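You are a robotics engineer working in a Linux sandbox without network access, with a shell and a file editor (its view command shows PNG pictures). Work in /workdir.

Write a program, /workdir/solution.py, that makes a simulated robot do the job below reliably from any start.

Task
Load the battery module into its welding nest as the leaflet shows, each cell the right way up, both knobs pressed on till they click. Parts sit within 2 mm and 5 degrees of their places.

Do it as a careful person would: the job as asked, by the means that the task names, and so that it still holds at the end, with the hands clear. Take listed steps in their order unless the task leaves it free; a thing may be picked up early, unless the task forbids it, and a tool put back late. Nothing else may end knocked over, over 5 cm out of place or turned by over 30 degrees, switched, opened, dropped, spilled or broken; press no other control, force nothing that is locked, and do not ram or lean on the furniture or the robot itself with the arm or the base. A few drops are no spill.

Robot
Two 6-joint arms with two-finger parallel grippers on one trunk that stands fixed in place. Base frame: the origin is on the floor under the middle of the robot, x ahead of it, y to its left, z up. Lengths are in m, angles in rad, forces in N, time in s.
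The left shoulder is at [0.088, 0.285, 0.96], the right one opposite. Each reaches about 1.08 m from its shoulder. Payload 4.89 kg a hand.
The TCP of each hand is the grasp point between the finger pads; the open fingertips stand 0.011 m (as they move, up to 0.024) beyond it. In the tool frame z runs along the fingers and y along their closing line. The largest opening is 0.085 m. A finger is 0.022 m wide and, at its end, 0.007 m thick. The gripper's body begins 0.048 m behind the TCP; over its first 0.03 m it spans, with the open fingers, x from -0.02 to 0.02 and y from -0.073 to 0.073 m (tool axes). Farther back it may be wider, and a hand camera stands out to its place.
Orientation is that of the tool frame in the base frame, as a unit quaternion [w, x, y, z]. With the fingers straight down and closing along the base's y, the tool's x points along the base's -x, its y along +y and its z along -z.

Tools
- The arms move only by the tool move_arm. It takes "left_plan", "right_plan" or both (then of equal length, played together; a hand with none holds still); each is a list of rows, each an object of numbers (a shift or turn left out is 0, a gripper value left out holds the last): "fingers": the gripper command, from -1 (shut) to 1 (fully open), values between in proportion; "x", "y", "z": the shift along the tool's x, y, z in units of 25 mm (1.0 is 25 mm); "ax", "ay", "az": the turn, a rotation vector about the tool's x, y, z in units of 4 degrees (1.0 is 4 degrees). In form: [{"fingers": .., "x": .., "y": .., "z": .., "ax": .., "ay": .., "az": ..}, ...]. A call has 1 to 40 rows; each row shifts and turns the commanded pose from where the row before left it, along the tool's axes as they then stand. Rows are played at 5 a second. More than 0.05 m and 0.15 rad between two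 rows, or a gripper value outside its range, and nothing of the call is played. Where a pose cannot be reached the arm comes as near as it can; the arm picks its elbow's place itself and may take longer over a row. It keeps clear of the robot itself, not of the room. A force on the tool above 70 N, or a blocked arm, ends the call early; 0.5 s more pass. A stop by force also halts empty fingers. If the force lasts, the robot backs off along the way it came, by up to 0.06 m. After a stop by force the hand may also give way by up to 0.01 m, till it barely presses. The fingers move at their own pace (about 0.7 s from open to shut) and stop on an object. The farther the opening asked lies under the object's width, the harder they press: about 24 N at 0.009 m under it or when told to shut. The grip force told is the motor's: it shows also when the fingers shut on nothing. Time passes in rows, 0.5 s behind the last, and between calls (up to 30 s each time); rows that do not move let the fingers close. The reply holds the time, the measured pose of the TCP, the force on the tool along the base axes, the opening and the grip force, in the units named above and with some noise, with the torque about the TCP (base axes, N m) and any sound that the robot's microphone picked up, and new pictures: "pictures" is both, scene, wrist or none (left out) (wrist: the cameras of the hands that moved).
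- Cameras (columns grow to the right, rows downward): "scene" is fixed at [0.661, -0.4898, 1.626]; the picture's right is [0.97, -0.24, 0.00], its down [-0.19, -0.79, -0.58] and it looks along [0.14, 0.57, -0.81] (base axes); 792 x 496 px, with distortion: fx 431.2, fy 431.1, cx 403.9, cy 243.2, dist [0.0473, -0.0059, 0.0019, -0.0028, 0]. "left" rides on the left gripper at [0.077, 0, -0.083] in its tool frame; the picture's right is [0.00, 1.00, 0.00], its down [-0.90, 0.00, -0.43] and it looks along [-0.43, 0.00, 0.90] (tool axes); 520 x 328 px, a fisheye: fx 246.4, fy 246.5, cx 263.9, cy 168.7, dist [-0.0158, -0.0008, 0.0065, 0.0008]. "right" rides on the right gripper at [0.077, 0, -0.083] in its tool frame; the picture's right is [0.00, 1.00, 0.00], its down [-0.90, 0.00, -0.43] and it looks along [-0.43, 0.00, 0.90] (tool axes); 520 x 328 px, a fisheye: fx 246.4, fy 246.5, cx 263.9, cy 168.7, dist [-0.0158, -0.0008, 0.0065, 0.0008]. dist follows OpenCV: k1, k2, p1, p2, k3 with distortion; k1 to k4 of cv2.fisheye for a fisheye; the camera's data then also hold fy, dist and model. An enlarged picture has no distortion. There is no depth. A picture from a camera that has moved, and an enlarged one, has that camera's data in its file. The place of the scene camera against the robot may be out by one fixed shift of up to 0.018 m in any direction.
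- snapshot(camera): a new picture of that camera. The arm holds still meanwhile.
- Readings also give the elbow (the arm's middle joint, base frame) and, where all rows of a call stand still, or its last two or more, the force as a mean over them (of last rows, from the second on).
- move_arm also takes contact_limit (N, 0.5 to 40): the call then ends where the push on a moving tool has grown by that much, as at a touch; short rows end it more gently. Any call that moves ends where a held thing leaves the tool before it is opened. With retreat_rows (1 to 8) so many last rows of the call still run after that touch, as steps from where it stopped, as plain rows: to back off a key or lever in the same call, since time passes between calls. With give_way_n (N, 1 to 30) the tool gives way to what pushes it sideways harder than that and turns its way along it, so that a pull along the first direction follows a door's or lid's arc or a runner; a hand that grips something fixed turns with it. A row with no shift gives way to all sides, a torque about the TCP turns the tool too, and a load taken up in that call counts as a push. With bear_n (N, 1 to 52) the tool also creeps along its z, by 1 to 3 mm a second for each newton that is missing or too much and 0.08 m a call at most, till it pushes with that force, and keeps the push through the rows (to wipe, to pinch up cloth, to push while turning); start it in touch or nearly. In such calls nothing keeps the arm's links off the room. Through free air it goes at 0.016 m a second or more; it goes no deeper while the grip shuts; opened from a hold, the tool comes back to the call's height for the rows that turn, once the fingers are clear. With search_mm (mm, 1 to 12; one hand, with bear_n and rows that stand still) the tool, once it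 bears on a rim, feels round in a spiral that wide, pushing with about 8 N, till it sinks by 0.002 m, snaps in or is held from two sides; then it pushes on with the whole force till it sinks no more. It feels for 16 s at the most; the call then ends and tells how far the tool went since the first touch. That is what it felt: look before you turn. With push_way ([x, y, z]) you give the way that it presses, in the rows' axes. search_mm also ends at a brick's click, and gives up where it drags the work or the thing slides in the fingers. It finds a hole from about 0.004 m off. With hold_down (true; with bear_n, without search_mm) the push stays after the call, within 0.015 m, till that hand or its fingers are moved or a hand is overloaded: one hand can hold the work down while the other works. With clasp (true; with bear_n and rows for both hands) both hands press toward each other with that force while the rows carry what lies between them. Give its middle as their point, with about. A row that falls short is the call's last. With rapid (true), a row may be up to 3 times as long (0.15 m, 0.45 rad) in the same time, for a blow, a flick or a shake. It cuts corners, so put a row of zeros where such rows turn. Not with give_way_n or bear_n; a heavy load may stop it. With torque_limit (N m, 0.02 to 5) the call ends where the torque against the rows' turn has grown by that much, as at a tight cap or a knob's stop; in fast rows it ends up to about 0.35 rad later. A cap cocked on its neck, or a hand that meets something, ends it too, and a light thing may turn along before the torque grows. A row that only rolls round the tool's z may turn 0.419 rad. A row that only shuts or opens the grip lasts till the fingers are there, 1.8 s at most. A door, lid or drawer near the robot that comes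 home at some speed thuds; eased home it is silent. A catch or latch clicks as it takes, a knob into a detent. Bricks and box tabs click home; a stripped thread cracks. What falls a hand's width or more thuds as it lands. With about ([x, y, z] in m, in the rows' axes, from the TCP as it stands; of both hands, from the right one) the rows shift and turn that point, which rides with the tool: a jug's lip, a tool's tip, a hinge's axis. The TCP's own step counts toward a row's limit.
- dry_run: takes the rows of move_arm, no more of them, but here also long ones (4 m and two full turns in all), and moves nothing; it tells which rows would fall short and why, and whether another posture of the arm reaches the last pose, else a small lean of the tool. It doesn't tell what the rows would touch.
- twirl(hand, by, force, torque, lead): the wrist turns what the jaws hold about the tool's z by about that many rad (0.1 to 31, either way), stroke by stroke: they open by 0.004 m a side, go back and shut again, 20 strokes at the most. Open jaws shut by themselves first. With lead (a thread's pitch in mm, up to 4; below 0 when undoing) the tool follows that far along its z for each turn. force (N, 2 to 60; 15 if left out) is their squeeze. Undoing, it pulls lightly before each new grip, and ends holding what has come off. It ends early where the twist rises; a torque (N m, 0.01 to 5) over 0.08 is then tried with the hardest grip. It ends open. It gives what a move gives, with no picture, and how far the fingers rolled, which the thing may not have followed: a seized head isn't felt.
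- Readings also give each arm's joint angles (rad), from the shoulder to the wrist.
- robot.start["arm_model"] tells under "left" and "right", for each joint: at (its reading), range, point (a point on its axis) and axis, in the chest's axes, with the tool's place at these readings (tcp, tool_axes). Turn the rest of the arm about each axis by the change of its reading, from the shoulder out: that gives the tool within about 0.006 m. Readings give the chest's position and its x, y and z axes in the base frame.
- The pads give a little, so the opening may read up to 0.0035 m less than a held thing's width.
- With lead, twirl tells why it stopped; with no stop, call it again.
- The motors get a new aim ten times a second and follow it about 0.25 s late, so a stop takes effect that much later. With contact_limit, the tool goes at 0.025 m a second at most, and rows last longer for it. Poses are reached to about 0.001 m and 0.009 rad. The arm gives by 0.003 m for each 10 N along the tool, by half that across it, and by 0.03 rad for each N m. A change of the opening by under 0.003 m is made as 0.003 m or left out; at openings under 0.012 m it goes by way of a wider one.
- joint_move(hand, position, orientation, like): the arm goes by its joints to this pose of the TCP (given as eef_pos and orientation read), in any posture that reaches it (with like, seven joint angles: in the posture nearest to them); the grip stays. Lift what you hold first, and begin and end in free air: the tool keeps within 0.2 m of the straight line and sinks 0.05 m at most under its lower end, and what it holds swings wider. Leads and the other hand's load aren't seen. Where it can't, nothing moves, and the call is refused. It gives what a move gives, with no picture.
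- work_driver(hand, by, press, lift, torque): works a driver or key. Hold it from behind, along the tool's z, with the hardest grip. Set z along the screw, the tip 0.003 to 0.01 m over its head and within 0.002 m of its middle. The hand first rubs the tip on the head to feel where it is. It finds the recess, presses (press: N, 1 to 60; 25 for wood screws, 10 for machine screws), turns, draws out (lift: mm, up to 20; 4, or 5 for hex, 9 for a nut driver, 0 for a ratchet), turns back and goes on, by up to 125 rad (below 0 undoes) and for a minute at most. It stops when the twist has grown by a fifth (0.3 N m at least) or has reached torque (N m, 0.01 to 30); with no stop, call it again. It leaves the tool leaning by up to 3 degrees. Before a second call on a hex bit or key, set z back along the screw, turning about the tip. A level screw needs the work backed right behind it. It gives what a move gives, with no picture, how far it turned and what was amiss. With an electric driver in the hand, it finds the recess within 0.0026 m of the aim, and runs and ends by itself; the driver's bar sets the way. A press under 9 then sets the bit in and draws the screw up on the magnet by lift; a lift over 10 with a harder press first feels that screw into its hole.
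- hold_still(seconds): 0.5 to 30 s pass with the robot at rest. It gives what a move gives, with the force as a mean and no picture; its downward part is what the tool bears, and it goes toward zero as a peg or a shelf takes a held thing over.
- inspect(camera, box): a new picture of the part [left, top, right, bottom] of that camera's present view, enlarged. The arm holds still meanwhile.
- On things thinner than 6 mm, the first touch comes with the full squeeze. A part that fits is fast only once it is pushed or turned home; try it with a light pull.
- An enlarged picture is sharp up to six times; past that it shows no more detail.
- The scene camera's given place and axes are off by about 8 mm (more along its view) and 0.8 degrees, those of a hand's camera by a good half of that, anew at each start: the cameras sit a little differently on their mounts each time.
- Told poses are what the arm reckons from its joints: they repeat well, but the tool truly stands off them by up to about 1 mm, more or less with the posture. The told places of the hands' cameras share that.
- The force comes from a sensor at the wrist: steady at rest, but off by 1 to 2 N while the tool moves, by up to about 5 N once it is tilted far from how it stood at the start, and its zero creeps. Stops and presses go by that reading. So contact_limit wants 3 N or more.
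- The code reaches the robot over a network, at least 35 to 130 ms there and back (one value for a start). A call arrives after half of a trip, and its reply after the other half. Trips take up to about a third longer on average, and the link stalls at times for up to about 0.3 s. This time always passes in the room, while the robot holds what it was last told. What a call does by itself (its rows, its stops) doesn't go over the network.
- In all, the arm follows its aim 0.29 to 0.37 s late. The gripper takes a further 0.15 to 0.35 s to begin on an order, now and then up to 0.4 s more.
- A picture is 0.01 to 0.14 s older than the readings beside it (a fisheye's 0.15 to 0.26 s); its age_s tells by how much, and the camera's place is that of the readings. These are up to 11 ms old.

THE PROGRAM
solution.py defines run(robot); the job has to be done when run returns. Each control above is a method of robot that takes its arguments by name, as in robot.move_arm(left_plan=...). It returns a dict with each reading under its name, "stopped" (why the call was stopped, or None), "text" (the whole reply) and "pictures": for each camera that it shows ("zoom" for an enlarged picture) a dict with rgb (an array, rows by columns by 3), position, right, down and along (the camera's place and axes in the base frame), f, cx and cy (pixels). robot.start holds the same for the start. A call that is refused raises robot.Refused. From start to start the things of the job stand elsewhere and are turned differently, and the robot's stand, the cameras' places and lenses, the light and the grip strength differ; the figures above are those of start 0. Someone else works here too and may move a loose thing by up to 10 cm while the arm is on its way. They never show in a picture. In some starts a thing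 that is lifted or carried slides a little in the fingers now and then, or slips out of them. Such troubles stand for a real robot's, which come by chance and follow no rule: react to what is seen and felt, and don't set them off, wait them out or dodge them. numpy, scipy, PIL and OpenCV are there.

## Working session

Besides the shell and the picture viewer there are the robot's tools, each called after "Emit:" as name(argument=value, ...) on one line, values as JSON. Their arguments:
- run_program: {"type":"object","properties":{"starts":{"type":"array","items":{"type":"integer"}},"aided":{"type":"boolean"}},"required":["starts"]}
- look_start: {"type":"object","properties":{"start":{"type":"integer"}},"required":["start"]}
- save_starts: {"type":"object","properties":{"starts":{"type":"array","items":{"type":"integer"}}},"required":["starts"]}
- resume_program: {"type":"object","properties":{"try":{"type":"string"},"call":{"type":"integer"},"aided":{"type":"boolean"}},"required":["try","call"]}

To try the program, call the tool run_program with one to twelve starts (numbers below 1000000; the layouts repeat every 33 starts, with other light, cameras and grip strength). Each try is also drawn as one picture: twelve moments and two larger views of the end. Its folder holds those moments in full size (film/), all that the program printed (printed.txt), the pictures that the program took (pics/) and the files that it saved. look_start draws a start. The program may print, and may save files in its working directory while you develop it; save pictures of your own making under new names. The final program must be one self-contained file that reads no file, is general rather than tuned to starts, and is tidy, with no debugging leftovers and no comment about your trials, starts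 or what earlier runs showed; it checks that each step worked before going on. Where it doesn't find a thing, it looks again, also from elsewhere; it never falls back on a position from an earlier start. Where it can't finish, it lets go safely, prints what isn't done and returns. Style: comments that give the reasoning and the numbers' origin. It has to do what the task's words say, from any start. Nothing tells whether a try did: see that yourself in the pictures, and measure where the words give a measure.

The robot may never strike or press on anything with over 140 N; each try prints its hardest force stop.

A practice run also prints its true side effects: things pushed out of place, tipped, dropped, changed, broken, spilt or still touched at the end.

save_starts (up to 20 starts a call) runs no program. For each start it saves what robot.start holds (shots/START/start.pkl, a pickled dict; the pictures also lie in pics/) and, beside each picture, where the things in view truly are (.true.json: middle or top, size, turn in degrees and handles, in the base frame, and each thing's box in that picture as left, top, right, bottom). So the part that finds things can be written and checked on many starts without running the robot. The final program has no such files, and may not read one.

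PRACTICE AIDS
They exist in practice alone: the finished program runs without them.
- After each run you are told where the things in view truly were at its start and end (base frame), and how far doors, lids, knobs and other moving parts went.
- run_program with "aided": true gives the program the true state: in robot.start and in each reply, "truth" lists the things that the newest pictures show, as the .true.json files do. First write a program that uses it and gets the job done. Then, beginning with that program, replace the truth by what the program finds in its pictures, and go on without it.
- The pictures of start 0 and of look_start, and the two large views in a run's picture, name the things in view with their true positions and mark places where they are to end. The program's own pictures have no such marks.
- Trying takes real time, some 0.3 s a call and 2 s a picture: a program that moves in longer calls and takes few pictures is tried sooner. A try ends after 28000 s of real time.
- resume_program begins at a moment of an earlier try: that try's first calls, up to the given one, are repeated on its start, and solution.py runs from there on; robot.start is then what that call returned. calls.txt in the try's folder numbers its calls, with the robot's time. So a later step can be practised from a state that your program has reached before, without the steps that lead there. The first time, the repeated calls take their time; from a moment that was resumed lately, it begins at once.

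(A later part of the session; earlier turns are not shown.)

```bash
cd /workdir; cat dev/h_hands.py
```

```text
# ----------------------------------------------------------------------------------------------
# The single actions: looking round, picking up, putting down, handing over.
# ----------------------------------------------------------------------------------------------

TOUCH = 4   # N; the wrist's reading is off by up to 2 N while it moves
# Where the hands look first: x, y (to the hand's own side) and the pitch. The views overlap by a third.
SURVEY = ((0.73, 0.44, 10), (1.0, 0.44, -12), (1.0, 0.147, -12), (0.73, 0.147, 10))


def heights(start, end, slow=()):
    """Steps of 5 mm down from start to end, but of 1 mm within 4 mm of the heights where a touch is likely."""
    steps = [start]
    while steps[-1] > end + 1e-6:
        near = any(-4 * MM < steps[-1] - h < 8 * MM for h in slow)
        steps.append(max(steps[-1] - (1 if near else 5) * MM, end))
    return steps[1:]


def seated(fit, T):
    """Whether a part shows at the pose T; one view from above tells its height to about 1.5 mm."""
    x, y, z = (fit.T - T)[:3, 3]
    return fit.score > 0.5 and fit.merit > 0.4 and np.hypot(x, y) < 2 * MM and abs(z) < 3 * MM and fit.T[:3, 2] @ T[:3, 2] > np.cos(3 * DEG)


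class Hands:
    def __init__(self, robot):
        self.robot = robot
        self.arms = [Arm(robot, "right"), Arm(robot, "left")]
        self.bench = Bench()
        self.asides = itertools.cycle((0, 0.06, -0.06))   # each look round is from other places than the last

    def other(self, arm):
        return self.arms[arm is self.arms[0]]

    def body(self, arm):
        load = arm.load.shape.at(arm.T @ inv(arm.grip.G)) if arm.load else []
        return body_solids(arm, arm.T, arm.joints, arm.width) + load

    def travel(self, arm, goal, opening=None, alone=True):
        other = self.other(arm)
        if alone and apart(other.T, other.home) > 0.01:
            self.travel(other, other.home, alone=False)
        poses = route(arm, goal, self.bench.solids() + self.body(other))
        if poses is None:
            raise Mishap(f"the {arm.name} arm finds no free way")
        arm.move(poses, opening)

    # Looking.

    def look_round(self, aside=0.0):
        pictures = []
        for arm in self.arms:
            for x, y, pitch in SURVEY:
                target = np.array([x - abs(aside) / 2, arm.side * y + aside, TABLE])
                self.travel(arm, viewpoint(target, 0.43, np.pi + 3 * aside, pitch * DEG), None if arm.load else WIDE_OPEN)
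                pictures.append(arm.look(around(target, 0.2)))
                pictures[-1].screens += self.body(arm)[-2:] if arm.load else []
            if arm.white is None:
                arm.white = np.median([p.white for p in pictures[-len(SURVEY):]], axis=0)
        return pictures

    def survey(self, rounds=3):
        """Finds all things; while one is missing it looks again, from elsewhere."""
        pictures = []
        for aside in itertools.islice(self.asides, rounds):
            pictures += self.look_round(aside)
            self.bench.take_stock(pictures)
            if not self.bench.incomplete:
                return

    def measure_fingers(self, arm):
        """A first measure of the camera's place, with the pale table behind the black pads."""
        pictures = []
        for x, y in ((0.76, 0.25), (0.72, 0.45)):
            self.travel(arm, shift(x, arm.side * y, 1.05) @ pointing_down(np.pi, -10 * DEG), WIDE_OPEN)
            pictures.append(arm.look_at_fingers())
        return arm.calibrate(pictures)

    def measure_nest(self, arm, pads):
        """Views of the level nest from three sides fix both its pose and the camera's aim. Returns the pictures."""
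        bench, pictures = self.bench, []
        for distance, heading in ((0.26, 180 + 50 * arm.side), (0.32, 180), (0.26, 180 - 60 * arm.side)):
            headings = (heading - arm.side * np.arange(0, 90, 15)) * DEG
            for T in itertools.islice(viewpoints(arm, apply(bench.nest, 0.03 * EZ), distance, headings, (0, -10, -20), bench.solids()), 1):
                self.travel(arm, T)
                pictures.append(arm.look(NEST.skin(bench.nest, 1)))
                pictures[-1].screens += bench.solids(*bench.of(NEST))
        level = flat(*bench.nest[:2, 3], TABLE + NEST_THICKNESS, yaw_of(bench.nest))
        fit = Fit(NEST, level, pictures, doubt(4, 1, 0.05, 2), 5.5 * MM)
        note_fit("nest", fit, level)   # DEV
        if fit.score < 0.4:
            raise Mishap("the nest doesn't show clearly")
        before = arm.mount   # DEV
        arm.mount, (_, arm.nest) = adjust_mount(arm.mount, CAMERA, [pads, (NEST, fit.T, doubt(4, 0.7, 0.05, 2), pictures)])
        note("mount", arm.name, step_text(offset(CAMERA, arm.mount)), "change", step_text(offset(before, arm.mount)), "nest", where(arm.nest))   # DEV
        note_fit("nest", Fit(NEST, arm.nest, pictures, doubt(.01, .01, .01, .01), 0.7 * MM), fit.T)   # DEV
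        return pictures

    def sight_stack(self, arm, picture, screens=()):
        """Renews where this arm sees the nest; in another posture it is off by another millimetre."""
        bench = self.bench
        others = [s for t in bench.things if t.state != "held" and t.shape is not NEST
                  and not (t.state == "placed" and t.shape in LONG_PARTS) for s in t.solids]
        fit = Fit(bench.stack(), bench.nest, [picture], doubt(1.5, 0.7, 0.05, 0.4), 2 * MM, others + list(screens), arm.nest)
        note_fit("stack", fit, bench.nest)   # DEV
        if fit.score > 0.4 and fit.count > 40:
            arm.nest = fit.T

    def sight(self, arm, thing):
        """A close look at a loose thing and its neighbours. Raises Mishap if it is no longer there."""
        picture = arm.look(np.vstack([thing.shape.skin(thing.T, 1), around(thing.shape.middle(thing.T), 0.05)]))
        fit = locate(thing, picture, self.bench.solids(thing))
        note_fit("sight", fit, thing.T)   # DEV
        if fit.score <= 0.55 or fit.merit <= 0.3:
            raise Mishap(f"the {thing.shape.name} is no longer where it was")
        T, certainty = which_way(fit, [picture], self.bench.solids(thing))
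        if fit.T[:3, 2] @ thing.T[:3, 2] < 0.9 or thing.shape is KNOB and certainty > SURE:
            thing.T, thing.certainty = T, certainty
        else:
            thing.T = fit.T
        for other in self.bench.loose:
            if other is not thing and apart(other.T, thing.T) < 0.14:
                fit = Fit(other.shape, other.T, [picture], other.spread, 5.5 * MM, self.bench.solids(other))
                other.T = fit.T if fit.score > 0.55 and fit.merit > 0.5 else other.T

    def sight_from_the_side(self, thing):
        """Settles which way round a thing lies, by a slanting view across it."""
        middle, solids = thing.shape.middle(thing.T), self.bench.solids(thing)
        x, y = thing.T[:2, 0 if abs(thing.T[2, 2]) > 0.5 else 2]
        headings = np.arctan2(y, x) + np.array([0, 180, 30, -30, 150, 210]) * DEG
        for arm in sorted(self.arms, key=lambda a: -a.side * middle[1]):
            for T in viewpoints(arm, middle, 0.25, headings, (-25,), solids):
                if not any(solid.hides((T @ arm.mount)[:3, 3], middle[None])[0] for solid in solids):
                    self.travel(arm, T, WIDE_OPEN)
                    picture = arm.look(thing.shape.skin(thing.T, 1))
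                    fit = locate(thing, picture, solids)
                    note_fit("side", fit, thing.T)   # DEV
                    if fit.score < 0.45:
                        raise Mishap(f"the {thing.shape.name} is no longer where it was")
                    thing.T, thing.certainty = which_way(fit, [picture], solids)
                    note("certainty", thing.certainty)   # DEV
                    if thing.certainty > SURE:
                        return
        thing.certainty = SURE   # the last view has to do

    def sight_load(self, arm, screens=()):
        """Measures how the load sits in the fingers. The pads fix it along their closing line and leave it free about it."""
        shape, guess = arm.load.shape, arm.T @ inv(arm.grip.G)
        picture = arm.look(np.vstack([shape.skin(guess, 1), around(shape.middle(guess), 0.055)]))
        fit = search(shape, guess, [picture], doubt(3, 0.5, 0.6, 5, arm.grip.G[:3, 1]), 4 * MM, screens, 20)
        if shape in (*BARS, KNOB):   # a small part shows its depth only to 2 mm: unless it has clearly slid, it sits as taken
            firm = Fit(shape, guess, [picture], doubt(0.4, 0.2, 0.5, 0.5), 2 * MM, screens)
            note("loose load", step_text(offset(guess, fit.T)), "%.2f firm %.2f" % (fit.detail, firm.detail))   # DEV
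            fit = firm if firm.detail > fit.detail - 0.2 and firm.score > 0.4 else fit
        note_fit("load", fit, guess)   # DEV
        if fit.score < 0.4:
            raise Mishap(f"the {shape.name} doesn't show in the fingers")
        arm.grip = arm.grip.slipped(inv(fit.T) @ arm.T)
        return picture

    def sight_place(self, place, thing):
        """How a part shows in its place, and whether it is seated. If one view leaves doubt, others follow."""
        skin, solids, fits = place.shape.skin(self.bench.nest @ place.T, 1), self.bench.solids(thing), []
        top = np.r_[skin[:, :2].mean(axis=0), skin[:, 2].max()]
        others = ((arm, view) for arm in sorted(self.arms, key=lambda arm: -arm.side * top[1])
                  for view in viewpoints(arm, top, 0.24, np.array([180, 130, 230, 90, 270]) * DEG, (-10,), solids))
        near = [(arm, None) for arm in self.arms if np.linalg.norm(arm.T[:3, 3] - top) < 0.2]
        for arm, view in itertools.chain(near, itertools.islice(others, 2)):
            if view is not None:
                self.travel(arm, view, WIDE_OPEN)
            T, picture = arm.nest @ place.T, arm.look(np.vstack([skin, around(top, 0.05)]))
            fits.append(search(place.shape, T, [picture], doubt(1, 5, 1.5, 1.5), 4 * MM, solids))
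            note_fit("seated", fits[-1], T)   # DEV
            if seated(fits[-1], T):
                return fits[-1], True
        return max(fits, key=lambda fit: fit.merit, default=None), False

    # Handling.

    def grasp(self, stance, thing):
        """From the hover over a thing: down, and shut."""
        arm, grip = stance.arm, stance.grip
        arm.feel(straight(arm.T, stance.tool(stance.height()), 5 * MM)
                 + [stance.tool(h) for h in heights(stance.height(), 0, [-3 * MM])], TOUCH)
        down = stance.height() < 2.5 * MM
        if down:
            arm.fingers(0)
        if not down or not grip.holds(arm.width):
            arm.fingers(grip.opening)
            arm.move(straight(arm.T, stance.tool(stance.rise), 0.015))
            thing.certainty = 0   # it may lie the other way round after all
            raise Mishap(f"the fingers {'missed' if down else 'met something on the way to'} the {thing.shape.name}")
        # The pads centre the thing and turn it to face them; along them it stays where the hand met it.
        arm.grip = grip.slipped(nudge(grip.G, offset(stance.tool(), arm.T) * (1, 0, 1, 0, 1, 0)))
        arm.load, thing.state = thing, "held"

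    def lift(self, stance):
        stance.arm.move(straight(stance.arm.T, stance.tool(stance.rise), 0.012))

    def lower(self, stance, levels, unloaded):
        """Leads the load down its guide, level by level, giving way to the side where the guide pushes it.

        The joints stick and slip by 0.7 mm, more than the holes' play, and a part that is left on a
        chamfer tips in the pads at 3 N. At rest the wrist reads to 0.3 N and 0.02 N m."""
        arm = stance.arm
        for level in levels:
            down = [pose(stance.up * (h - stance.height())) @ arm.T for h in heights(stance.height(), level, [0])]
            arm.feel(down, 10, rests=3)
            for _ in range(4 if level > stance.gap else 0):
                fx, fy, _, _, _, twist = arm.wrench - unloaded
                note("   lower %.1f" % (stance.height() / MM), np.round(arm.wrench - unloaded, 2))   # DEV
                if np.hypot(fx, fy) < 1.3 and abs(twist) < 0.07:
                    break
                # Two thirds of what the arm was measured to give: 0.3 mm a newton, 4.5 degrees a newton metre.
                T = spin(EZ, np.clip(3 * twist, -1, 1) * DEG) @ arm.T
                T[:3, 3] = arm.T[:3, 3] + np.clip([0.2 * fx, 0.2 * fy, 0], -1, 1) * MM
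                arm.play([T], rests=3)
            if stance.height() > level + 3 * MM:
                return

    def let_go(self, stance):
        arm, thing = stance.arm, stance.arm.load
        arm.fingers(arm.grip.release)
        thing.T, thing.state, arm.load = toppled(thing.shape, stance.T), "loose", None
        arm.move(straight(arm.T, pose(stance.up * (stance.rise - stance.height())) @ arm.T, 0.02))

    def hand_over(self, give, take):
        giver, taker, thing = give.arm, take.arm, give.arm.load
        self.travel(giver, give.tool())
        self.travel(taker, take.tool(take.rise), take.grip.opening + 6 * MM, alone=False)
        picture = taker.look(thing.shape.skin(take.T, 1))
        fit = search(thing.shape, take.T, [picture], doubt(3, 3, 3, 3), 5.5 * MM, self.body(giver)[:-len(thing.shape.solids)], 20)
        note_fit("offer", fit, take.T)   # DEV
        if fit.score < 0.45:
            raise Mishap(f"the {thing.shape.name} doesn't show in the {giver.name} hand")
        take.T = fit.T
        self.grasp(take, thing)
        giver.fingers(giver.grip.opening + 6 * MM)
        giver.load = None
        giver.move(straight(giver.T, give.tool(give.rise), 0.02))
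```

```bash
cd /workdir; cat dev/i_job.py
```

```text
# ----------------------------------------------------------------------------------------------
# Choosing the way for each part.
# ----------------------------------------------------------------------------------------------

FAIR, AWKWARD = 5, 7   # costs of a way: most are under the first; over the second, the arm is at its limits or has hardly any room
# The tilts at which the small things are set down: those from which they can go to their place, and those halfway there.
SET_DOWN = {CELL: ((0, 180), (90,)), KNOB: ((0,), (90,)), BRIDGE: ((0, 55, 68, 76), (180,)), TERMINAL: ((0, 30, -55, -67), (90, -152))}
DROPS = np.arange(4) * 3 * MM   # where the fingertips meet the table first, a thing is let go that high


class Planner:
    def __init__(self, arms, bench, places):
        self.arms, self.bench, self.places = arms, bench, places

    def next_place(self, shape):
        return next(place for place in self.places if place.shape is shape and not place.thing)

    def obstacles(self, place, *but):
        """What will be in the way when a place has its turn: the earlier parts will be in the nest by then."""
        turn = self.places.index(place)
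        later = {p.shape for p in self.places[turn:]}
        gone = [t for t in self.bench.loose if t.shape not in later]
        coming = [solid for p in self.places[:turn] if not p.thing for solid in p.shape.at(self.bench.nest @ p.T)]
        return self.bench.solids(*gone, *but) + coming

    def pick(self, arm, grip, thing, solids, limit=np.inf):
        clear = OVER_POSTS if self.bench.on_nest(thing) else HOVER
        return stance(arm, thing.shape, grip, thing.T, solids, grip.opening, clear=clear, limit=limit)

    def picks(self, thing, solids):
        grips = GRIPS[thing.shape] + SPARE_GRIPS.get(thing.shape, [])
        return filter(None, (self.pick(arm, grip, thing, solids) for arm in self.arms for grip in grips))

    def put(self, arm, grip, place, solids, limit=np.inf):
        return stance(arm, place.shape, grip, self.bench.nest @ place.T, solids, grip.release, place.gaps, OVER_POSTS, limit)

    def way(self, thing, place, solids, limit=np.inf):
        """How a thing gets to its place: (cost, stances), by one hand or, to turn it over, by both. Or None."""
        grips, ways = GRIPS[place.shape], []
        pick = lambda arm, grip, limit: self.pick(arm, grip, thing, solids, limit)
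        put = lambda arm, grip, limit: self.put(arm, grip, place, solids, limit)
        for arm, other in (self.arms, self.arms[::-1]):
            if thing.T[2, 2] * place.T[2, 2] > -0.5:
                ways.append(cheapest(arm, grips, pick, put, limit=limit))
            else:
                first = cheapest(arm, grips, pick, limit=limit)
                second = first and cheapest(other, grips, put, limit=limit - first[0])
                ways.append(second and (first[0] + second[0], first[1] + second[1]))
            limit = min(limit, ways[-1][0]) if ways[-1] else limit
        return min(filter(None, ways), key=lambda way: way[0], default=None)

    def reachable(self, thing, place):
        """Whether there will be a fair way at the place's turn, also if the thing lies 4 mm from where it was seen."""
        poses = (pose(error) @ thing.T for error in around(np.zeros(3), 4 * MM))
        return all(self.way(Thing(thing.shape, T, "loose"), place, self.obstacles(place, thing), FAIR) for T in poses)

    def direct(self, things, place):
        """The best of these things to take straight to the place, with the stances; or None."""
        # Cells that change hands are taken from the far left, which leaves the middle ones for either hand.
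        bias = lambda t: 6 * (max(t.T[1, 3] for t in things) - t.T[1, 3]) if place.T[2, 2] < 0 else 0
        best, limit = None, np.inf
        for thing in sorted(things, key=bias):
            way = self.way(thing, place, self.obstacles(place, thing), limit - bias(thing))
            if way:
                best, limit = (thing, *way[1], place), way[0] + bias(thing)
        return best

    def spots(self, thing, rest, shunned=()):
        """Poses on the bare table with room round them, those before the nest first, and well apart."""
        bench, nest, taken = self.bench, self.bench.nest, []
        solids = bench.solids(thing) + [block((-125, 125), (-70, 70), (-15, 100)).at(nest), *shunned]
        upright = abs(rest[2, 2]) > 0.5
        yaws = (0,) if upright and thing.shape.turns is ANY_WAY else range(0, 360 // (len(thing.shape.turns) if upright else 1), 45)
        grid = itertools.product(np.arange(bench.front + 0.05, 0.98, 0.02), nest[1, 3] + np.arange(-0.48, 0.49, 0.02))
        for x, y in sorted(grid, key=lambda s: np.hypot(s[0] - 0.74, 0.5 * (s[1] - nest[1, 3]))):
            if any(np.hypot(x - a, y - b) < 0.07 for a, b in taken) or distance(np.array([[x, y, TABLE]]), solids)[0] < 0.03:
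                continue
            for yaw in yaws:
                T = flat(x, y, TABLE, yaw_of(nest) + yaw * DEG) @ rest
                points = thing.shape.skin(T, 0.02)
                if points[:, 0].min() > bench.front + 0.02 and room(points, np.full(len(points), 0.02), solids) > 0:
                    taken.append((x, y))
                    yield T

    def tilts(self, place):
        ready, halfway = SET_DOWN.get(place.shape, ((0,), ()))
        return ready[::1 if place.T[2, 2] > 0 else -1], halfway   # a cell had best stand as it is to go in

    def detour(self, thing, place, shunned=(), origin=None):
        """Stances that take a thing to a spot on the table from which it can go on to its place; or None."""
        shape, but = thing.shape, origin or thing
        solids = self.bench.solids(but)
        picks = sorted(self.picks(thing, solids), key=lambda pick: pick.cost + pick.grip.cost)
        ready, halfway = self.tilts(place)
        for tilt in ready + (() if origin else halfway):
            rest = tipped(shape, tilt)
            handy = [pick for pick in picks if min((rest @ turned @ pick.grip.G)[2, 2] for turned in shape.turns) < -0.45]
            for T in itertools.islice(self.spots(but, rest, shunned), 30 * bool(handy)):
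                puts = ((pick, stance(pick.arm, shape, pick.grip, T, solids, pick.grip.release, DROPS, limit=2.5)) for pick in handy[:25])
                stances = next((pair for pair in puts if pair[1]), None)
                moved = Thing(shape, toppled(shape, T), "loose")
                if stances and (self.way(moved, place, self.obstacles(place, but), AWKWARD) if tilt in ready
                                else self.detour(moved, place, origin=thing)):
                    return (thing, *stances, None)
        return None

    def shove(self, thing):
        """Stances for pushing a small thing into the open with shut fingers, where they have no room round it; or None."""
        bench, shape = self.bench, thing.shape
        solids, skin, middle = bench.solids(thing), shape.skin(thing.T), shape.middle(thing.T)
        ground = skin[:, 2].min()
        if shape not in RESTS or skin[:, 2].max() > ground + 0.03:   # a standing cell would fall over
            return None
        for length, azimuth in itertools.product((0.04, 0.07, 0.11, 0.16), sorted(range(0, 360, 15), key=lambda a: abs(a - 180))):
            along = spin(EZ, azimuth * DEG)[:3, 0]
            path = [pose(along * s) for s in np.linspace(0, length, 12)]
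            end = apply(path[-1], skin)
            if (distance(end, solids).min() < 6 * MM or end[:, 0].min() < bench.front + 0.03
                    or any(distance(apply(raised(P, 2 * MM), skin), solids).min() < 0 for P in path[1:])):
                continue
            x, y, _ = (middle + along * (((skin - middle) @ along).min() - 0.017)) / MM   # 4 mm clear of the shut fingers
            for pitch, heading, arm in itertools.product(PITCHES, (90, -90, 0, 180, 45, -45, 135, -135), self.arms):
                grip = grip_from_above(x, y, ground / MM + 1.5, azimuth + heading, pitch, 0, 0, axes=inv(thing.T))
                steps = ((P, arm.model.joints(P @ thing.T @ grip.G)) for P in [*path, shift(z=HOVER - TABLE)])
                if all(q is not None and hand_room(arm, P @ thing.T @ grip.G, q, 0, solids + shape.at(P @ thing.T)) > 0 for P, q in steps):
                    if any(pick.cost < 3 for pick in self.picks(Thing(shape, path[-1] @ thing.T, "loose"), solids)):
                        return (thing, *(Stance(arm, grip, P @ thing.T, 0, 0, EZ, HOVER - TABLE) for P in (path[0], path[-1])), None)
                    break
        return None

    def moves(self, place):
        """What may be done next, the best first: (thing, pick, put, the place if it goes there), or None."""
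        bench = self.bench
        things = bench.of(place.shape, "loose")
        # First what has fallen onto the nest, and what the growing stack would put out of reach.
        for thing in sorted(filter(bench.on_nest, bench.loose), key=lambda t: -t.T[2, 3]):
            yield self.detour(thing, self.next_place(thing.shape)) or self.shove(thing)
        for thing in bench.loose:
            last = [p for p in self.places if p.shape is thing.shape and not p.thing][-1]
            if last is not place and not thing.safe:
                thing.safe = not bench.by_nest(thing) or self.reachable(thing, last)
                yield None if thing.safe else self.detour(thing, last)
        yield self.direct(things, place)
        for thing in things:
            yield self.detour(thing, place)
        for thing in things:   # its neighbours have to make room, if that helps
            if not any(self.picks(thing, bench.solids(*bench.loose))):
                continue
            shunned = [solid.grown(0.06) for solid in thing.solids]
            for other in sorted(bench.loose, key=lambda t: apart(t.T, thing.T))[1:]:
                if distance(other.shape.skin(other.T), shunned).min() < 0:
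                    yield self.detour(other, self.next_place(other.shape), shunned)
        for thing in things:
            yield self.shove(thing)

    def next_move(self, place):
        return next(filter(None, self.moves(place)), None)


# ----------------------------------------------------------------------------------------------
# The job.
# ----------------------------------------------------------------------------------------------

# Where a part stops on a rim, it is tried again this far aside (mm, in the nest's axes).
NUDGES = [(0, 0), (0, 0), (1, 0), (-1, 0), (0, 1), (0, -1), (1.5, 1.5), (-1.5, -1.5), (1.5, -1.5), (-1.5, 1.5)]


class Job(Hands):
    places = ()

    @property
    def undone(self):
        return [place for place in self.places if not place.thing]

    @property
    def planner(self):
        return Planner(self.arms, self.bench, self.places)

    def prepare(self):
        pads = [self.measure_fingers(arm) for arm in self.arms]
        self.survey()
        if not self.bench.of(NEST):
            raise Mishap("the nest wasn't found")
        for arm, seen in zip(self.arms[::-1], pads[::-1]):
            pictures = self.measure_nest(arm, seen)
            self.bench.of(NEST)[0].T = arm.nest
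        marks = [apply(arm.nest, np.array([(x + side, -39, 0) for side in (-8, 8)]) * MM) for x in COLUMNS]
        redness = [max(tints(p.colours(mark))["red"].min() for p in pictures) for mark in marks]
        note("marks", np.round(redness, 2))   # DEV
        self.places = places(np.array(redness) > 0.5)

    def fetch(self, thing, pick):
        """Takes up a thing. Returns False if the close look shows that another grip is needed."""
        arm = pick.arm
        note("fetch", thing.shape.name, where(thing.T), arm.name, grip_text(pick))   # DEV
        for _ in range(3):
            self.travel(arm, pick.tool(pick.rise), pick.grip.opening)
            self.sight(arm, thing)
            pick = eased(functools.partial(self.planner.pick, arm, pick.grip, thing), self.bench.solids(thing))
            if not pick:
                return False
            step = offset(arm.T, pick.tool(pick.rise))
            if np.linalg.norm(step[:3]) < 8 * MM and np.linalg.norm(step[3:]) < 8 * DEG:
                self.grasp(pick, thing)
                self.lift(pick)
                return True
        return False

    def set_down(self, put):
        arm = put.arm
        note("set down", where(put.T), arm.name, grip_text(put))   # DEV
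        self.travel(arm, put.tool(put.rise))
        with contextlib.suppress(Mishap):   # however it sits in the fingers, it is lowered till it touches
            self.sight_load(arm)
        put.grip = arm.grip
        arm.feel([put.tool(h) for h in heights(put.rise, -0.01, [put.gap])], TOUCH)
        thing = arm.load
        self.let_go(put)
        thing.safe = True
        if thing.shape in BARS and tilt_of(put.T) > 20 * DEG:
            thing.certainty = 0
        self.sight(arm, thing)

    def push(self, start, end):
        arm = start.arm
        note("shove", where(start.T), "to", where(end.T), arm.name)   # DEV
        self.travel(arm, start.tool(start.rise), 0)
        arm.feel([start.tool(h) for h in heights(start.rise, 0, [0])], TOUCH)
        if start.height() < 3 * MM:
            arm.feel(straight(arm.T, end.tool(start.height()), 5 * MM), 2 * TOUCH)
        arm.move(straight(arm.T, raised(arm.T, start.rise - start.height()), 0.015))
        self.survey(1)

    def aim(self, arm, place):
        put = eased(functools.partial(self.planner.put, arm, arm.grip, place), self.bench.solids())
        if not put:
            raise Mishap(f"the {place.shape.name} has slid too far in the fingers")
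        put.T = arm.nest @ inv(self.bench.nest) @ put.T
        return put

    def line_up(self, arm, place):
        """The stance for the place, from how the load and the nest show right now."""
        if place.shape in BARS:   # copper hardly shows against the orange frame; a bar that has slid is found out by touch
            picture = arm.look(around(arm.T[:3, 3] - 0.04 * EZ, 0.06))
        else:
            picture = self.sight_load(arm, self.bench.solids())
        if place.shape not in LONG_PARTS:   # a long part hides the nest, which is therefore sighted beforehand
            self.sight_stack(arm, picture, self.body(arm)[-len(place.shape.solids):])
        return self.aim(arm, place)

    def thread(self, put, place):
        """From just over its guide down to its seat. Returns whether the load got there, and level."""
        arm, unloaded = put.arm, put.arm.wrench
        arm.heard = ""
        if place.shape in LONG_PARTS:   # the posts' chamfers lie 2.5 to 4 mm under their tops
            self.lower(put, place.entry - np.array([2.5, 3.5, 4.5, 6.5]) * MM, unloaded)
            before = arm.grip.G
            self.sight_load(arm, self.bench.solids())
            put.grip = arm.grip
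            if put.height() > place.entry - 4 * MM or np.linalg.norm(offset(before, arm.grip.G)[3:]) > 1.2 * DEG:
                return False
        else:
            self.lower(put, [max(place.entry - 2.5 * MM, put.gap)], unloaded)
        if place.shape in BARS:   # a bay's walls have no chamfer: the bar either hangs free in it or bears on a wall
            note("bar height %.1f" % (put.height() / MM), np.round(arm.wrench - unloaded, 2))   # DEV
            if put.height() > put.gap + 0.4 * MM:
                self.lower(put, [put.gap], unloaded)
            note("bar height %.1f" % (put.height() / MM), np.round(arm.wrench - unloaded, 2))   # DEV
            return (arm.wrench - unloaded)[2] < 2 and put.height() < put.gap + 1.2 * MM
        levels = np.arange(put.height() - 0.022, put.gap + 0.008, -0.022)
        self.lower(put, [*levels, put.gap or -3 * MM], unloaded)
        note("height %.1f gap %.1f" % (put.height() / MM, put.gap / MM), "off", step_text(offset(put.tool(put.height()), arm.T)))   # DEV
        return self.click(put) if place.shape is KNOB else put.height() < put.gap + 2.5 * MM

    def click(self, put):
        """Presses a knob, harder each time, till it is heard to click; a push fit takes 30 N at the most."""
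        arm = put.arm
        for force in (12, 22, 32):
            if "snap" in arm.heard or "click" in arm.heard:
                return True
            if put.height() > 6 * MM:   # it stands on the post's top
                return False
            arm.feel([pose(-put.up * h) @ arm.T for h in np.arange(1, 20) * 0.7 * MM], force)
            note("knob height %.1f" % (put.height() / MM), arm.heard)   # DEV
        return "snap" in arm.heard or "click" in arm.heard

    def insert(self, arm, place):
        put = self.aim(arm, place)
        note("put", place.name, arm.name, grip_text(put))   # DEV
        self.travel(arm, put.tool(put.rise))
        put = self.line_up(arm, place)
        above = place.entry + 4 * MM
        for attempt, nudged in enumerate(NUDGES[:6] if place.shape in BARS else NUDGES):
            if attempt:
                arm.feel([pose(put.up * (h - put.height())) @ arm.T for h in heights(above + 5 * MM, put.height())[-2::-1]], 20)
            if attempt or put.rise > above + 0.02:
                if arm.feel(straight(arm.T, put.tool(above + 5 * MM), 5 * MM), TOUCH) and not attempt:
                    raise Mishap(f"the {place.shape.name} met something over its place")
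                put = self.line_up(arm, place)
            put.T = pose(arm.nest[:3, :2] @ nudged * MM) @ put.T
            arm.feel(straight(arm.T, put.tool(above), 3 * MM), TOUCH, rests=3)
            if self.thread(put, place):
                break
        else:
            raise Mishap(f"the {place.shape.name} doesn't go in")
        thing = arm.load
        self.let_go(put)
        self.check(place, thing)

    def check(self, place, thing):
        """Looks whether a thing sits in its place. If not, it is taken out again, like anything that lies on the nest."""
        fit, right = self.sight_place(place, thing)
        if not fit or fit.score <= 0.5 or fit.merit <= 0.4:
            raise Mishap(f"the {place.shape.name} doesn't show in its place")
        thing.T = fit.T
        if place.shape is UPPER:   # a bar that lay the other way round would have been missed by the fingers
            T, certainty = which_way(fit, [fit.sets[0].picture], self.bench.solids(thing))
            note("which way", T is fit.T, certainty)   # DEV
            if T is not fit.T and certainty > SURE:
                thing.T, right = T, False
        if right:
            thing.T, thing.state, place.thing = self.bench.nest @ place.T, "placed", thing

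    def step(self, place):
        """One move toward filling a place."""
        things = self.bench.of(place.shape, "loose")
        if not things:
            raise Mishap(f"no {place.shape.name} was found")
        move = self.planner.next_move(place)
        if not move:   # a pose from afar may be wrong enough to hide a way
            self.sight_from_the_side(things[0])
            move = self.planner.next_move(place)
        if not move:
            raise Mishap(f"no way was found to bring the {place.shape.name} to its place")
        thing, pick, put, place = move
        if thing.certainty < SURE:
            return self.sight_from_the_side(thing)
        if pick.grip.width == 0:
            return self.push(pick, put)
        if place and place.shape in LONG_PARTS:
            self.travel(put.arm, put.tool(put.rise), WIDE_OPEN)
            self.sight_stack(put.arm, put.arm.look(NEST.skin(self.bench.nest, 1)))
        if pick.arm is not put.arm:
            exchange = meeting(pick.arm, put.arm, thing.shape, pick.grip, put.grip, self.bench.solids())
            if not exchange:
                raise Mishap("the hands find no place to meet")
        if self.fetch(thing, pick):
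            if pick.arm is not put.arm:
                self.hand_over(*exchange)
            self.insert(put.arm, place) if place else self.set_down(put)

    def put_aside(self, arm):
        thing, grip, planner = arm.load, arm.grip, self.planner
        for tilt in itertools.chain(*planner.tilts(planner.next_place(thing.shape))):
            for T in itertools.islice(planner.spots(thing, tipped(thing.shape, tilt)), 30):
                put = stance(arm, thing.shape, grip, T, self.bench.solids(), grip.release, DROPS, limit=3.5)
                if put:
                    return self.set_down(put)
        raise Impasse(f"there is no room to put the {thing.shape.name} down")

    def recover(self, place):
        """Clears the hands and finds everything anew. What was lost over its place may have dropped right into it."""
        for arm in self.arms:
            if arm.load:
                self.put_aside(arm)
        self.survey(1)
        T = self.bench.nest @ place.T
        thing = next((t for t in self.bench.of(place.shape, "loose") if t.matches(T, 8 * MM, 15 * DEG)), None)
        if place.shape is not KNOB and (thing or self.bench.missing(place.shape)):
            thing = thing or Thing(place.shape, T, "loose")
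            with contextlib.suppress(Mishap):
                self.check(place, thing)
                self.bench.things += [thing] * (thing not in self.bench.things)
        if self.bench.incomplete:
            self.survey()

    def work(self):
        """Fills the places in order; it gives up on one after 8 mishaps or 30 moves."""
        moves, mishaps, upset = 0, 0, False
        while not self.places or self.undone:
            left = len(self.undone)
            try:
                if not self.places:
                    self.prepare()
                elif upset:
                    self.recover(self.undone[0])
                else:
                    checkpoint(self)   # DEV
                    self.step(self.undone[0])
                moves, upset = moves + 1, False
            except (Mishap, self.robot.Refused) as mishap:
                print(f"Trying again: {mishap}")
                note("MISHAP", mishap)   # DEV
                mishaps, upset = mishaps + 1, True
            if len(self.undone) != left:
                moves, mishaps = 0, 0
            if moves >= 30 or mishaps >= 8:
                raise Impasse("too many tries")

    def withdraw(self):
        """Leaves both hands empty and clear of the table."""
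        for arm in self.arms:
            with contextlib.suppress(Mishap, Impasse, self.robot.Refused):
                if arm.load:
                    self.put_aside(arm)
            with contextlib.suppress(Mishap, self.robot.Refused):
                if arm.load:   # with no better spot, it is lowered till it rests on something
                    top = arm.T
                    arm.feel(straight(top, raised(top, TABLE - top[2, 3]), 3 * MM), TOUCH)
                    arm.fingers(arm.grip.release)
                    arm.load = None
                    arm.move(straight(arm.T, top, 0.02))
        for arm in sorted(self.arms, key=lambda arm: arm.T[2, 3]):
            with contextlib.suppress(Mishap, self.robot.Refused):
                self.travel(arm, arm.home, alone=False)


def run(robot):
    robot = watch(robot)   # DEV
    job = Job(robot)
    restore(job)   # DEV
    try:
        job.work()
        print("The module is loaded and both knobs have clicked.")
    except Impasse as impasse:
        if "dev stop" in str(impasse): return   # DEV
        print(f"Stopped: {impasse}. Not done: {', '.join(place.name for place in job.undone) or 'the whole job'}.")
        note("IMPASSE", impasse)   # DEV
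    job.withdraw()
```

```bash
cd /workdir; cat dev/lab.py dev/z_dev.py dev/build.py dev/fake.py dev/ed.py
```

```text
# offline helpers on run folders
exec(open('/workdir/dev/fake.py').read().split("if __name__")[0])
import glob, re
from PIL import Image
def R(r): return glob.glob('/workdir/runs/%03d_*'%r)[0] if isinstance(r,int) else glob.glob('/workdir/runs/'+r+'*')[0]
def pic(r,n,mount=None,white=0):
    d=pickle.load(open(R(r)+'/meta/%04d.pkl'%n,'rb')); d['rgb']=cv2.imdecode(np.frombuffer(d['jpg'],np.uint8),1)
    f=R(r)+'/pics/%03d_zoom.png'%n
    if os.path.exists(f):
        a=np.array(Image.open(f).convert('RGB'))
        if a.shape==d['rgb'].shape and np.abs(a.astype(float)-d['rgb']).mean()<5: d['rgb']=a
    w=d['width']; sc=[s.at(d['tool']).grown(1.2*MM) for s in finger_solids(w)+linkage_solids(w)+PALM]
    p=Picture(d,d['tool'],d['mount'] if mount is None else mount,sc,d['white'] if white==0 else white); p.number=n; p.d=d; return p
def fitrec(r,n,label): 
    d=pickle.load(open(R(r)+'/meta/%04d_%s.fit'%(n,label),'rb')); d['shape']=_SHAPES.get(d['shape']); return d
def overlay(p,items,scale=1,screens=(),gamma=0.7):
    im=np.clip(np.maximum(p.image,0)**gamma*200,0,255).astype(np.uint8)
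    im=cv2.resize(im,None,fx=scale,fy=scale,interpolation=cv2.INTER_CUBIC) if scale!=1 else im.copy()
    for shape,T in items:
        m=Matches(p,shape,T,0.7*MM,screens)
        if not m.count: continue
        u=p.pixels(apply(T,m.point)); ok=m.found&(np.abs(m.miss(T))<0.3*MM+0.5*m.pixel)
        for a,o in zip(u,ok): cv2.circle(im,tuple(int(round(v*16)) for v in (a+0.5)*scale-0.5),18,(0,255,0) if o else (255,0,255),-1,cv2.LINE_AA,4)
    return im
def crop(p,shape,T,size=400,screens=(),pad=1.25,draw=True):
    u=p.pixels(shape.skin(T,1)); c=(u.min(0)+u.max(0))/2; h=(u.max(0)-u.min(0)).max()/2*pad; k=size/2/h
    im=overlay(p,[(shape,T)]*draw,k,screens); M=np.float32([[1,0,size/2-c[0]*k],[0,1,size/2-c[1]*k]]); return cv2.warpAffine(im,M,(size,size))
def show(ims,cols,out='/workdir/view/a.png'):
    h=max(i.shape[0] for i in ims);w=max(i.shape[1] for i in ims)
    W=np.zeros((h*((len(ims)+cols-1)//cols),w*cols,3),np.uint8)
    for k,i in enumerate(ims): W[(k//cols)*h:(k//cols)*h+i.shape[0],(k%cols)*w:(k%cols)*w+i.shape[1]]=i
    Image.fromarray(W).save(out)
def surveys(r):
    """lists of picture numbers that precede each take_stock"""
    L=open(R(r)+'/log.txt').read(); ends=sorted({int(c) for c in re.findall(r' c(\d+) t\d+ found',L)})
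    ns=sorted(int(os.path.basename(f)[:4]) for f in glob.glob(R(r)+'/meta/*.pkl'))
    return [[n for n in ns if n<=e][-8:] for e in ends]


# ---- development only ----
import pickle, time, base64, os
RESUME = None
STOP_AT = None
_T0 = time.time()
_S = dict(calls=0, t=0.0, pics=0, log=None, start=None)


def note(*a):
    if _S['log'] is None:
        _S['log'] = open('log.txt', 'w')
    print('%4d c%d t%.0f' % (time.time() - _T0, _S['calls'], _S['t']), *a, file=_S['log'], flush=True)


def where(T):
    return '(%.1f %.1f %.1f) yaw %.1f tilt %.1f' % (*(T[:3, 3] / MM), yaw_of(T) / DEG, tilt_of(T) / DEG)


def step_text(s):
    return '[%.1f %.1f %.1f | %.2f %.2f %.2f]' % (*(s[:3] / MM), *(s[3:] / DEG))


def grip_text(s):
    T = s.tool()
    return 'G(%.0f %.0f %.0f) pitch %.0f heading %.0f open %.0f gap %.1f cost %.2f+%.2f' % (
        *(s.grip.G[:3, 3] / MM), np.arcsin(np.clip(T[2, 0], -1, 1)) / DEG, yaw_of(T) / DEG, s.grip.opening / MM, s.gap / MM, s.grip.cost, s.cost)


class _Watch:
    def __init__(self, robot):
        self._robot, self.start, self.Refused = robot, robot.start, robot.Refused
        if RESUME:
            saved = pickle.loads(base64.b64decode(RESUME))
            self.start = {**robot.start, **saved['start']}
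            _S['calls'] = saved['calls']
        _S['start'] = {k: self.start[k] for k in ('arm_model', 'chest position')}
        _S['start']['pictures'] = {h: {k: (np.zeros(v.shape[:2] + (0,)) if k == 'rgb' else v) for k, v in self.start['pictures'][h].items()} for h in ('left', 'right')}

    def __getattr__(self, name):
        def call(**kw):
            reply = getattr(self._robot, name)(**kw)
            _S['calls'] += 1
            _S['t'] = reply.get('t', _S['t'])
            return reply
        return call


def watch(robot):
    return _Watch(robot)


def note_move(arm, rows, limits):
    r, h = arm.reply, arm.name
    known = ('t:', 'left_', 'right_', 'chest', 'left joints', 'right joints')
    extra = ' / '.join(l for l in r['text'].splitlines() if l.strip() and not l.startswith(known))
    note('  ', h[0], '%dr' % rows, limits or '', '(%.1f %.1f %.1f)' % tuple(arm.T[:3, 3] / MM), 'err', step_text(offset(arm.aim, arm.T)),
         'F', r[h + '_contact_force'], 'M', r[h + '_wrist_torque'], 'w %.1f' % (arm.width / MM), r[h + '_finger_force'], extra[:400], 'STOP' if r['stopped'] else '')


def note_picture(arm, picture, reply):
    d = reply['pictures']['zoom']
    picture.number = _S['calls']
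    os.makedirs('meta', exist_ok=True)
    pickle.dump(dict(f=d['f'], cx=d['cx'], cy=d['cy'], tool=picture.tool, mount=picture.mount, white=picture.white, width=arm.width, hand=arm.name,
                     jpg=cv2.imencode('.jpg', np.asarray(d['rgb']), [cv2.IMWRITE_JPEG_QUALITY, 97])[1].tobytes()), open('meta/%04d.pkl' % picture.number, 'wb'))


def note_fit(label, fit, guess):
    sets = getattr(fit, 'sets', [])
    note('fit', label, fit.shape.name, 'score %.2f merit %.2f n %d' % (fit.score, fit.merit, fit.count), 'moved', step_text(offset(guess, fit.T)),
         'err', step_text(np.minimum(fit.error, 1)), where(fit.T), 'pics', [m.picture.number for m in sets])
    os.makedirs('fits', exist_ok=True)
    for m in sets:
        p = m.picture
        im = np.clip(np.maximum(p.image, 0) ** 0.7 * 200, 0, 255).astype(np.uint8)
        ok = m.found & (np.abs(m.miss(fit.T)) < 0.3 * MM + 0.5 * m.pixel)
        for a, o in zip(p.pixels(apply(fit.T, m.point)), ok):
            cv2.circle(im, tuple(int(round(v * 16)) for v in a), 18, (0, 255, 0) if o else (255, 0, 255), -1, cv2.LINE_AA, 4)
        cv2.putText(im, '%d %s %.2f' % (p.number, label, fit.score), (4, 16), 0, 0.55, (255, 255, 0), 2)
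        cv2.imwrite('fits/%04d_%s.jpg' % (p.number, label), im[..., ::-1])
    pickle.dump(dict(shape=fit.shape.name, T=fit.T, guess=guess, pics=[m.picture.number for m in sets]), open('meta/%04d_%s.fit' % (_S['calls'], label), 'wb'))


_SHAPES = {s.name: s for s in (NEST, LEAFLET, TRAY, RAILS, PLATE, LOWER, UPPER, MASK, BRIDGE, TERMINAL, CELL, KNOB)}


def checkpoint(job):
    b = job.bench
    state = dict(calls=_S['calls'], start=_S['start'], front=b.front, things=[(t.shape.name, t.T, t.state, t.certainty) for t in b.things],
                 arms=[dict(mount=a.mount, white=a.white, nest=a.nest, T=a.T) for a in job.arms],
                 plus=[p.T[2, 2] > 0 for p in job.places[2:7]], placed=[b.things.index(p.thing) if p.thing else None for p in job.places])
    os.makedirs('meta', exist_ok=True)
    pickle.dump(state, open('meta/%04d.state' % _S['calls'], 'wb'))
    todo = [i for i, p in enumerate(job.places) if not p.thing]
    note('=== checkpoint', job.places[todo[0]].name if todo else 'end')
    if STOP_AT is not None and todo and todo[0] >= STOP_AT:
        raise Impasse('dev stop')


def restore(job, state=None):
    if not RESUME and not state:
        return False
    state = state or pickle.loads(base64.b64decode(RESUME))
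    job.bench.front = state['front']
    job.bench.things = []
    for name, T, s, c in state['things']:
        job.bench.things.append(Thing(_SHAPES[name], T, s))
        job.bench.things[-1].certainty = c
    for a, d in zip(job.arms, state['arms']):
        a.__dict__.update({k: v for k, v in d.items() if k != 'T' or not RESUME})
    job.places = places(state['plus'])
    for p, i in zip(job.places, state['placed']):
        p.thing = None if i is None else job.bench.things[i]
    return True
import sys, base64, re
names='a_geom b_shape c_parts d_vision e_finding f_arm g_plan h_hands i_job'.split()
args=dict(a.split('=') if '=' in a else (a,1) for a in sys.argv[1:])
s=''.join(open(f'/workdir/dev/{n}.py').read() for n in names)
if 'final' in args:
    s=''.join(l for l in s.splitlines(True) if not l.rstrip().endswith('# DEV'))
else:
    z=open('/workdir/dev/z_dev.py').read()
    if 'resume' in args: z=z.replace('RESUME = None','RESUME = %r'%base64.b64encode(open(args['resume'],'rb').read()).decode())
    if 'stop' in args: z=z.replace('STOP_AT = None','STOP_AT = '+args['stop'])
    s+=z
    if 'exp' in args: s+=open(args['exp']).read()
compile(s,'solution.py','exec')
open(args.get('out','/workdir/solution.py'),'w').write(s)
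print(len(s.splitlines()),'lines')
# offline: a Job on saved things, with a robot that only integrates rows
import sys, os, pickle, time
os.makedirs('/tmp/off',exist_ok=True); os.chdir('/tmp/off')
for f in 'a_geom b_shape c_parts d_vision e_finding f_arm g_plan h_hands i_job z_dev'.split(): exec(compile(open(f'/workdir/dev/{f}.py').read(),f,'exec'))
np.set_printoptions(precision=2,suppress=True,linewidth=160)
class Fake:
    Refused=RuntimeError
    def __init__(s,n=2): s.start=pickle.load(open(f'/workdir/shots/{n}/start.pkl','rb'))
def job_for(n):
    j=Job(Fake(n)); j.bench.front=0.586
    j.bench.things=[Thing(_SHAPES[a],T,s) for a,T,s in pickle.load(open(f'/workdir/dev/things{n}.pkl','rb'))]
    j.places=places([1,0,1,0,1])
    for a in j.arms: a.T=a.home; a.nest=j.bench.nest
    return j
def job_from(path):
    j=Job(Fake()); restore(j,pickle.load(open(path,'rb')))
    return j
def dry(j,verbose=True):
    out=[]
    for p in j.places:
        for k in range(9):
            if p.thing: break
            t=time.time()
            if not j.bench.of(p.shape,'loose'): out.append(p.name+' MISSING'); p.thing=True; break
            m=next(filter(None,j.planner.moves(p)),None)
            if not m:
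                out.append(p.name+' NO WAY '+where(j.bench.of(p.shape,'loose')[0].T)); th=j.bench.of(p.shape,'loose')[0]; th.T=j.bench.nest@p.T; th.state='placed'; p.thing=th; break
            thing,a,b,pl=m; st=[a,b]
            line=' || '.join(s.arm.name[0]+' '+grip_text(s)[(0 if i==0 or a.arm is not b.arm else grip_text(s).index('head')):] for i,s in enumerate(st))+' %.1fs'%(time.time()-t)
            if not pl: out.append('DETOUR %s at %s: %s -> %s %s'%(thing.shape.name,p.name,where(thing.T),where(b.T),line)); thing.T=toppled(thing.shape,b.T); thing.safe=True; continue
            if verbose or a.cost+b.cost+a.grip.cost>5.5: out.append(p.name[:14].ljust(14)+' '+line)
            if a.arm is not b.arm:
                e=meeting(a.arm,b.arm,p.shape,a.grip,b.grip,j.bench.solids())
                if not e: out.append('   NO MEETING '+p.name)
            thing.T=j.bench.nest@p.T; thing.state='placed'; p.thing=thing
        else: out.append(p.name+' LOOP')
    print('\n'.join(out)); return out
if __name__=='__main__' and sys.argv[0].endswith('fake.py'):
    for n in sys.argv[1:]: print('==',n); t=time.time(); dry(job_for(int(n)) if n.isdigit() else job_from('/workdir/'+n),False); print('%.0fs'%(time.time()-t))
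def sub(f,a,b,n=1):
    f='/workdir/dev/'+f+'.py'; s=open(f).read(); assert a in s,(f,a); open(f,'w').write(s.replace(a,b,n))
```

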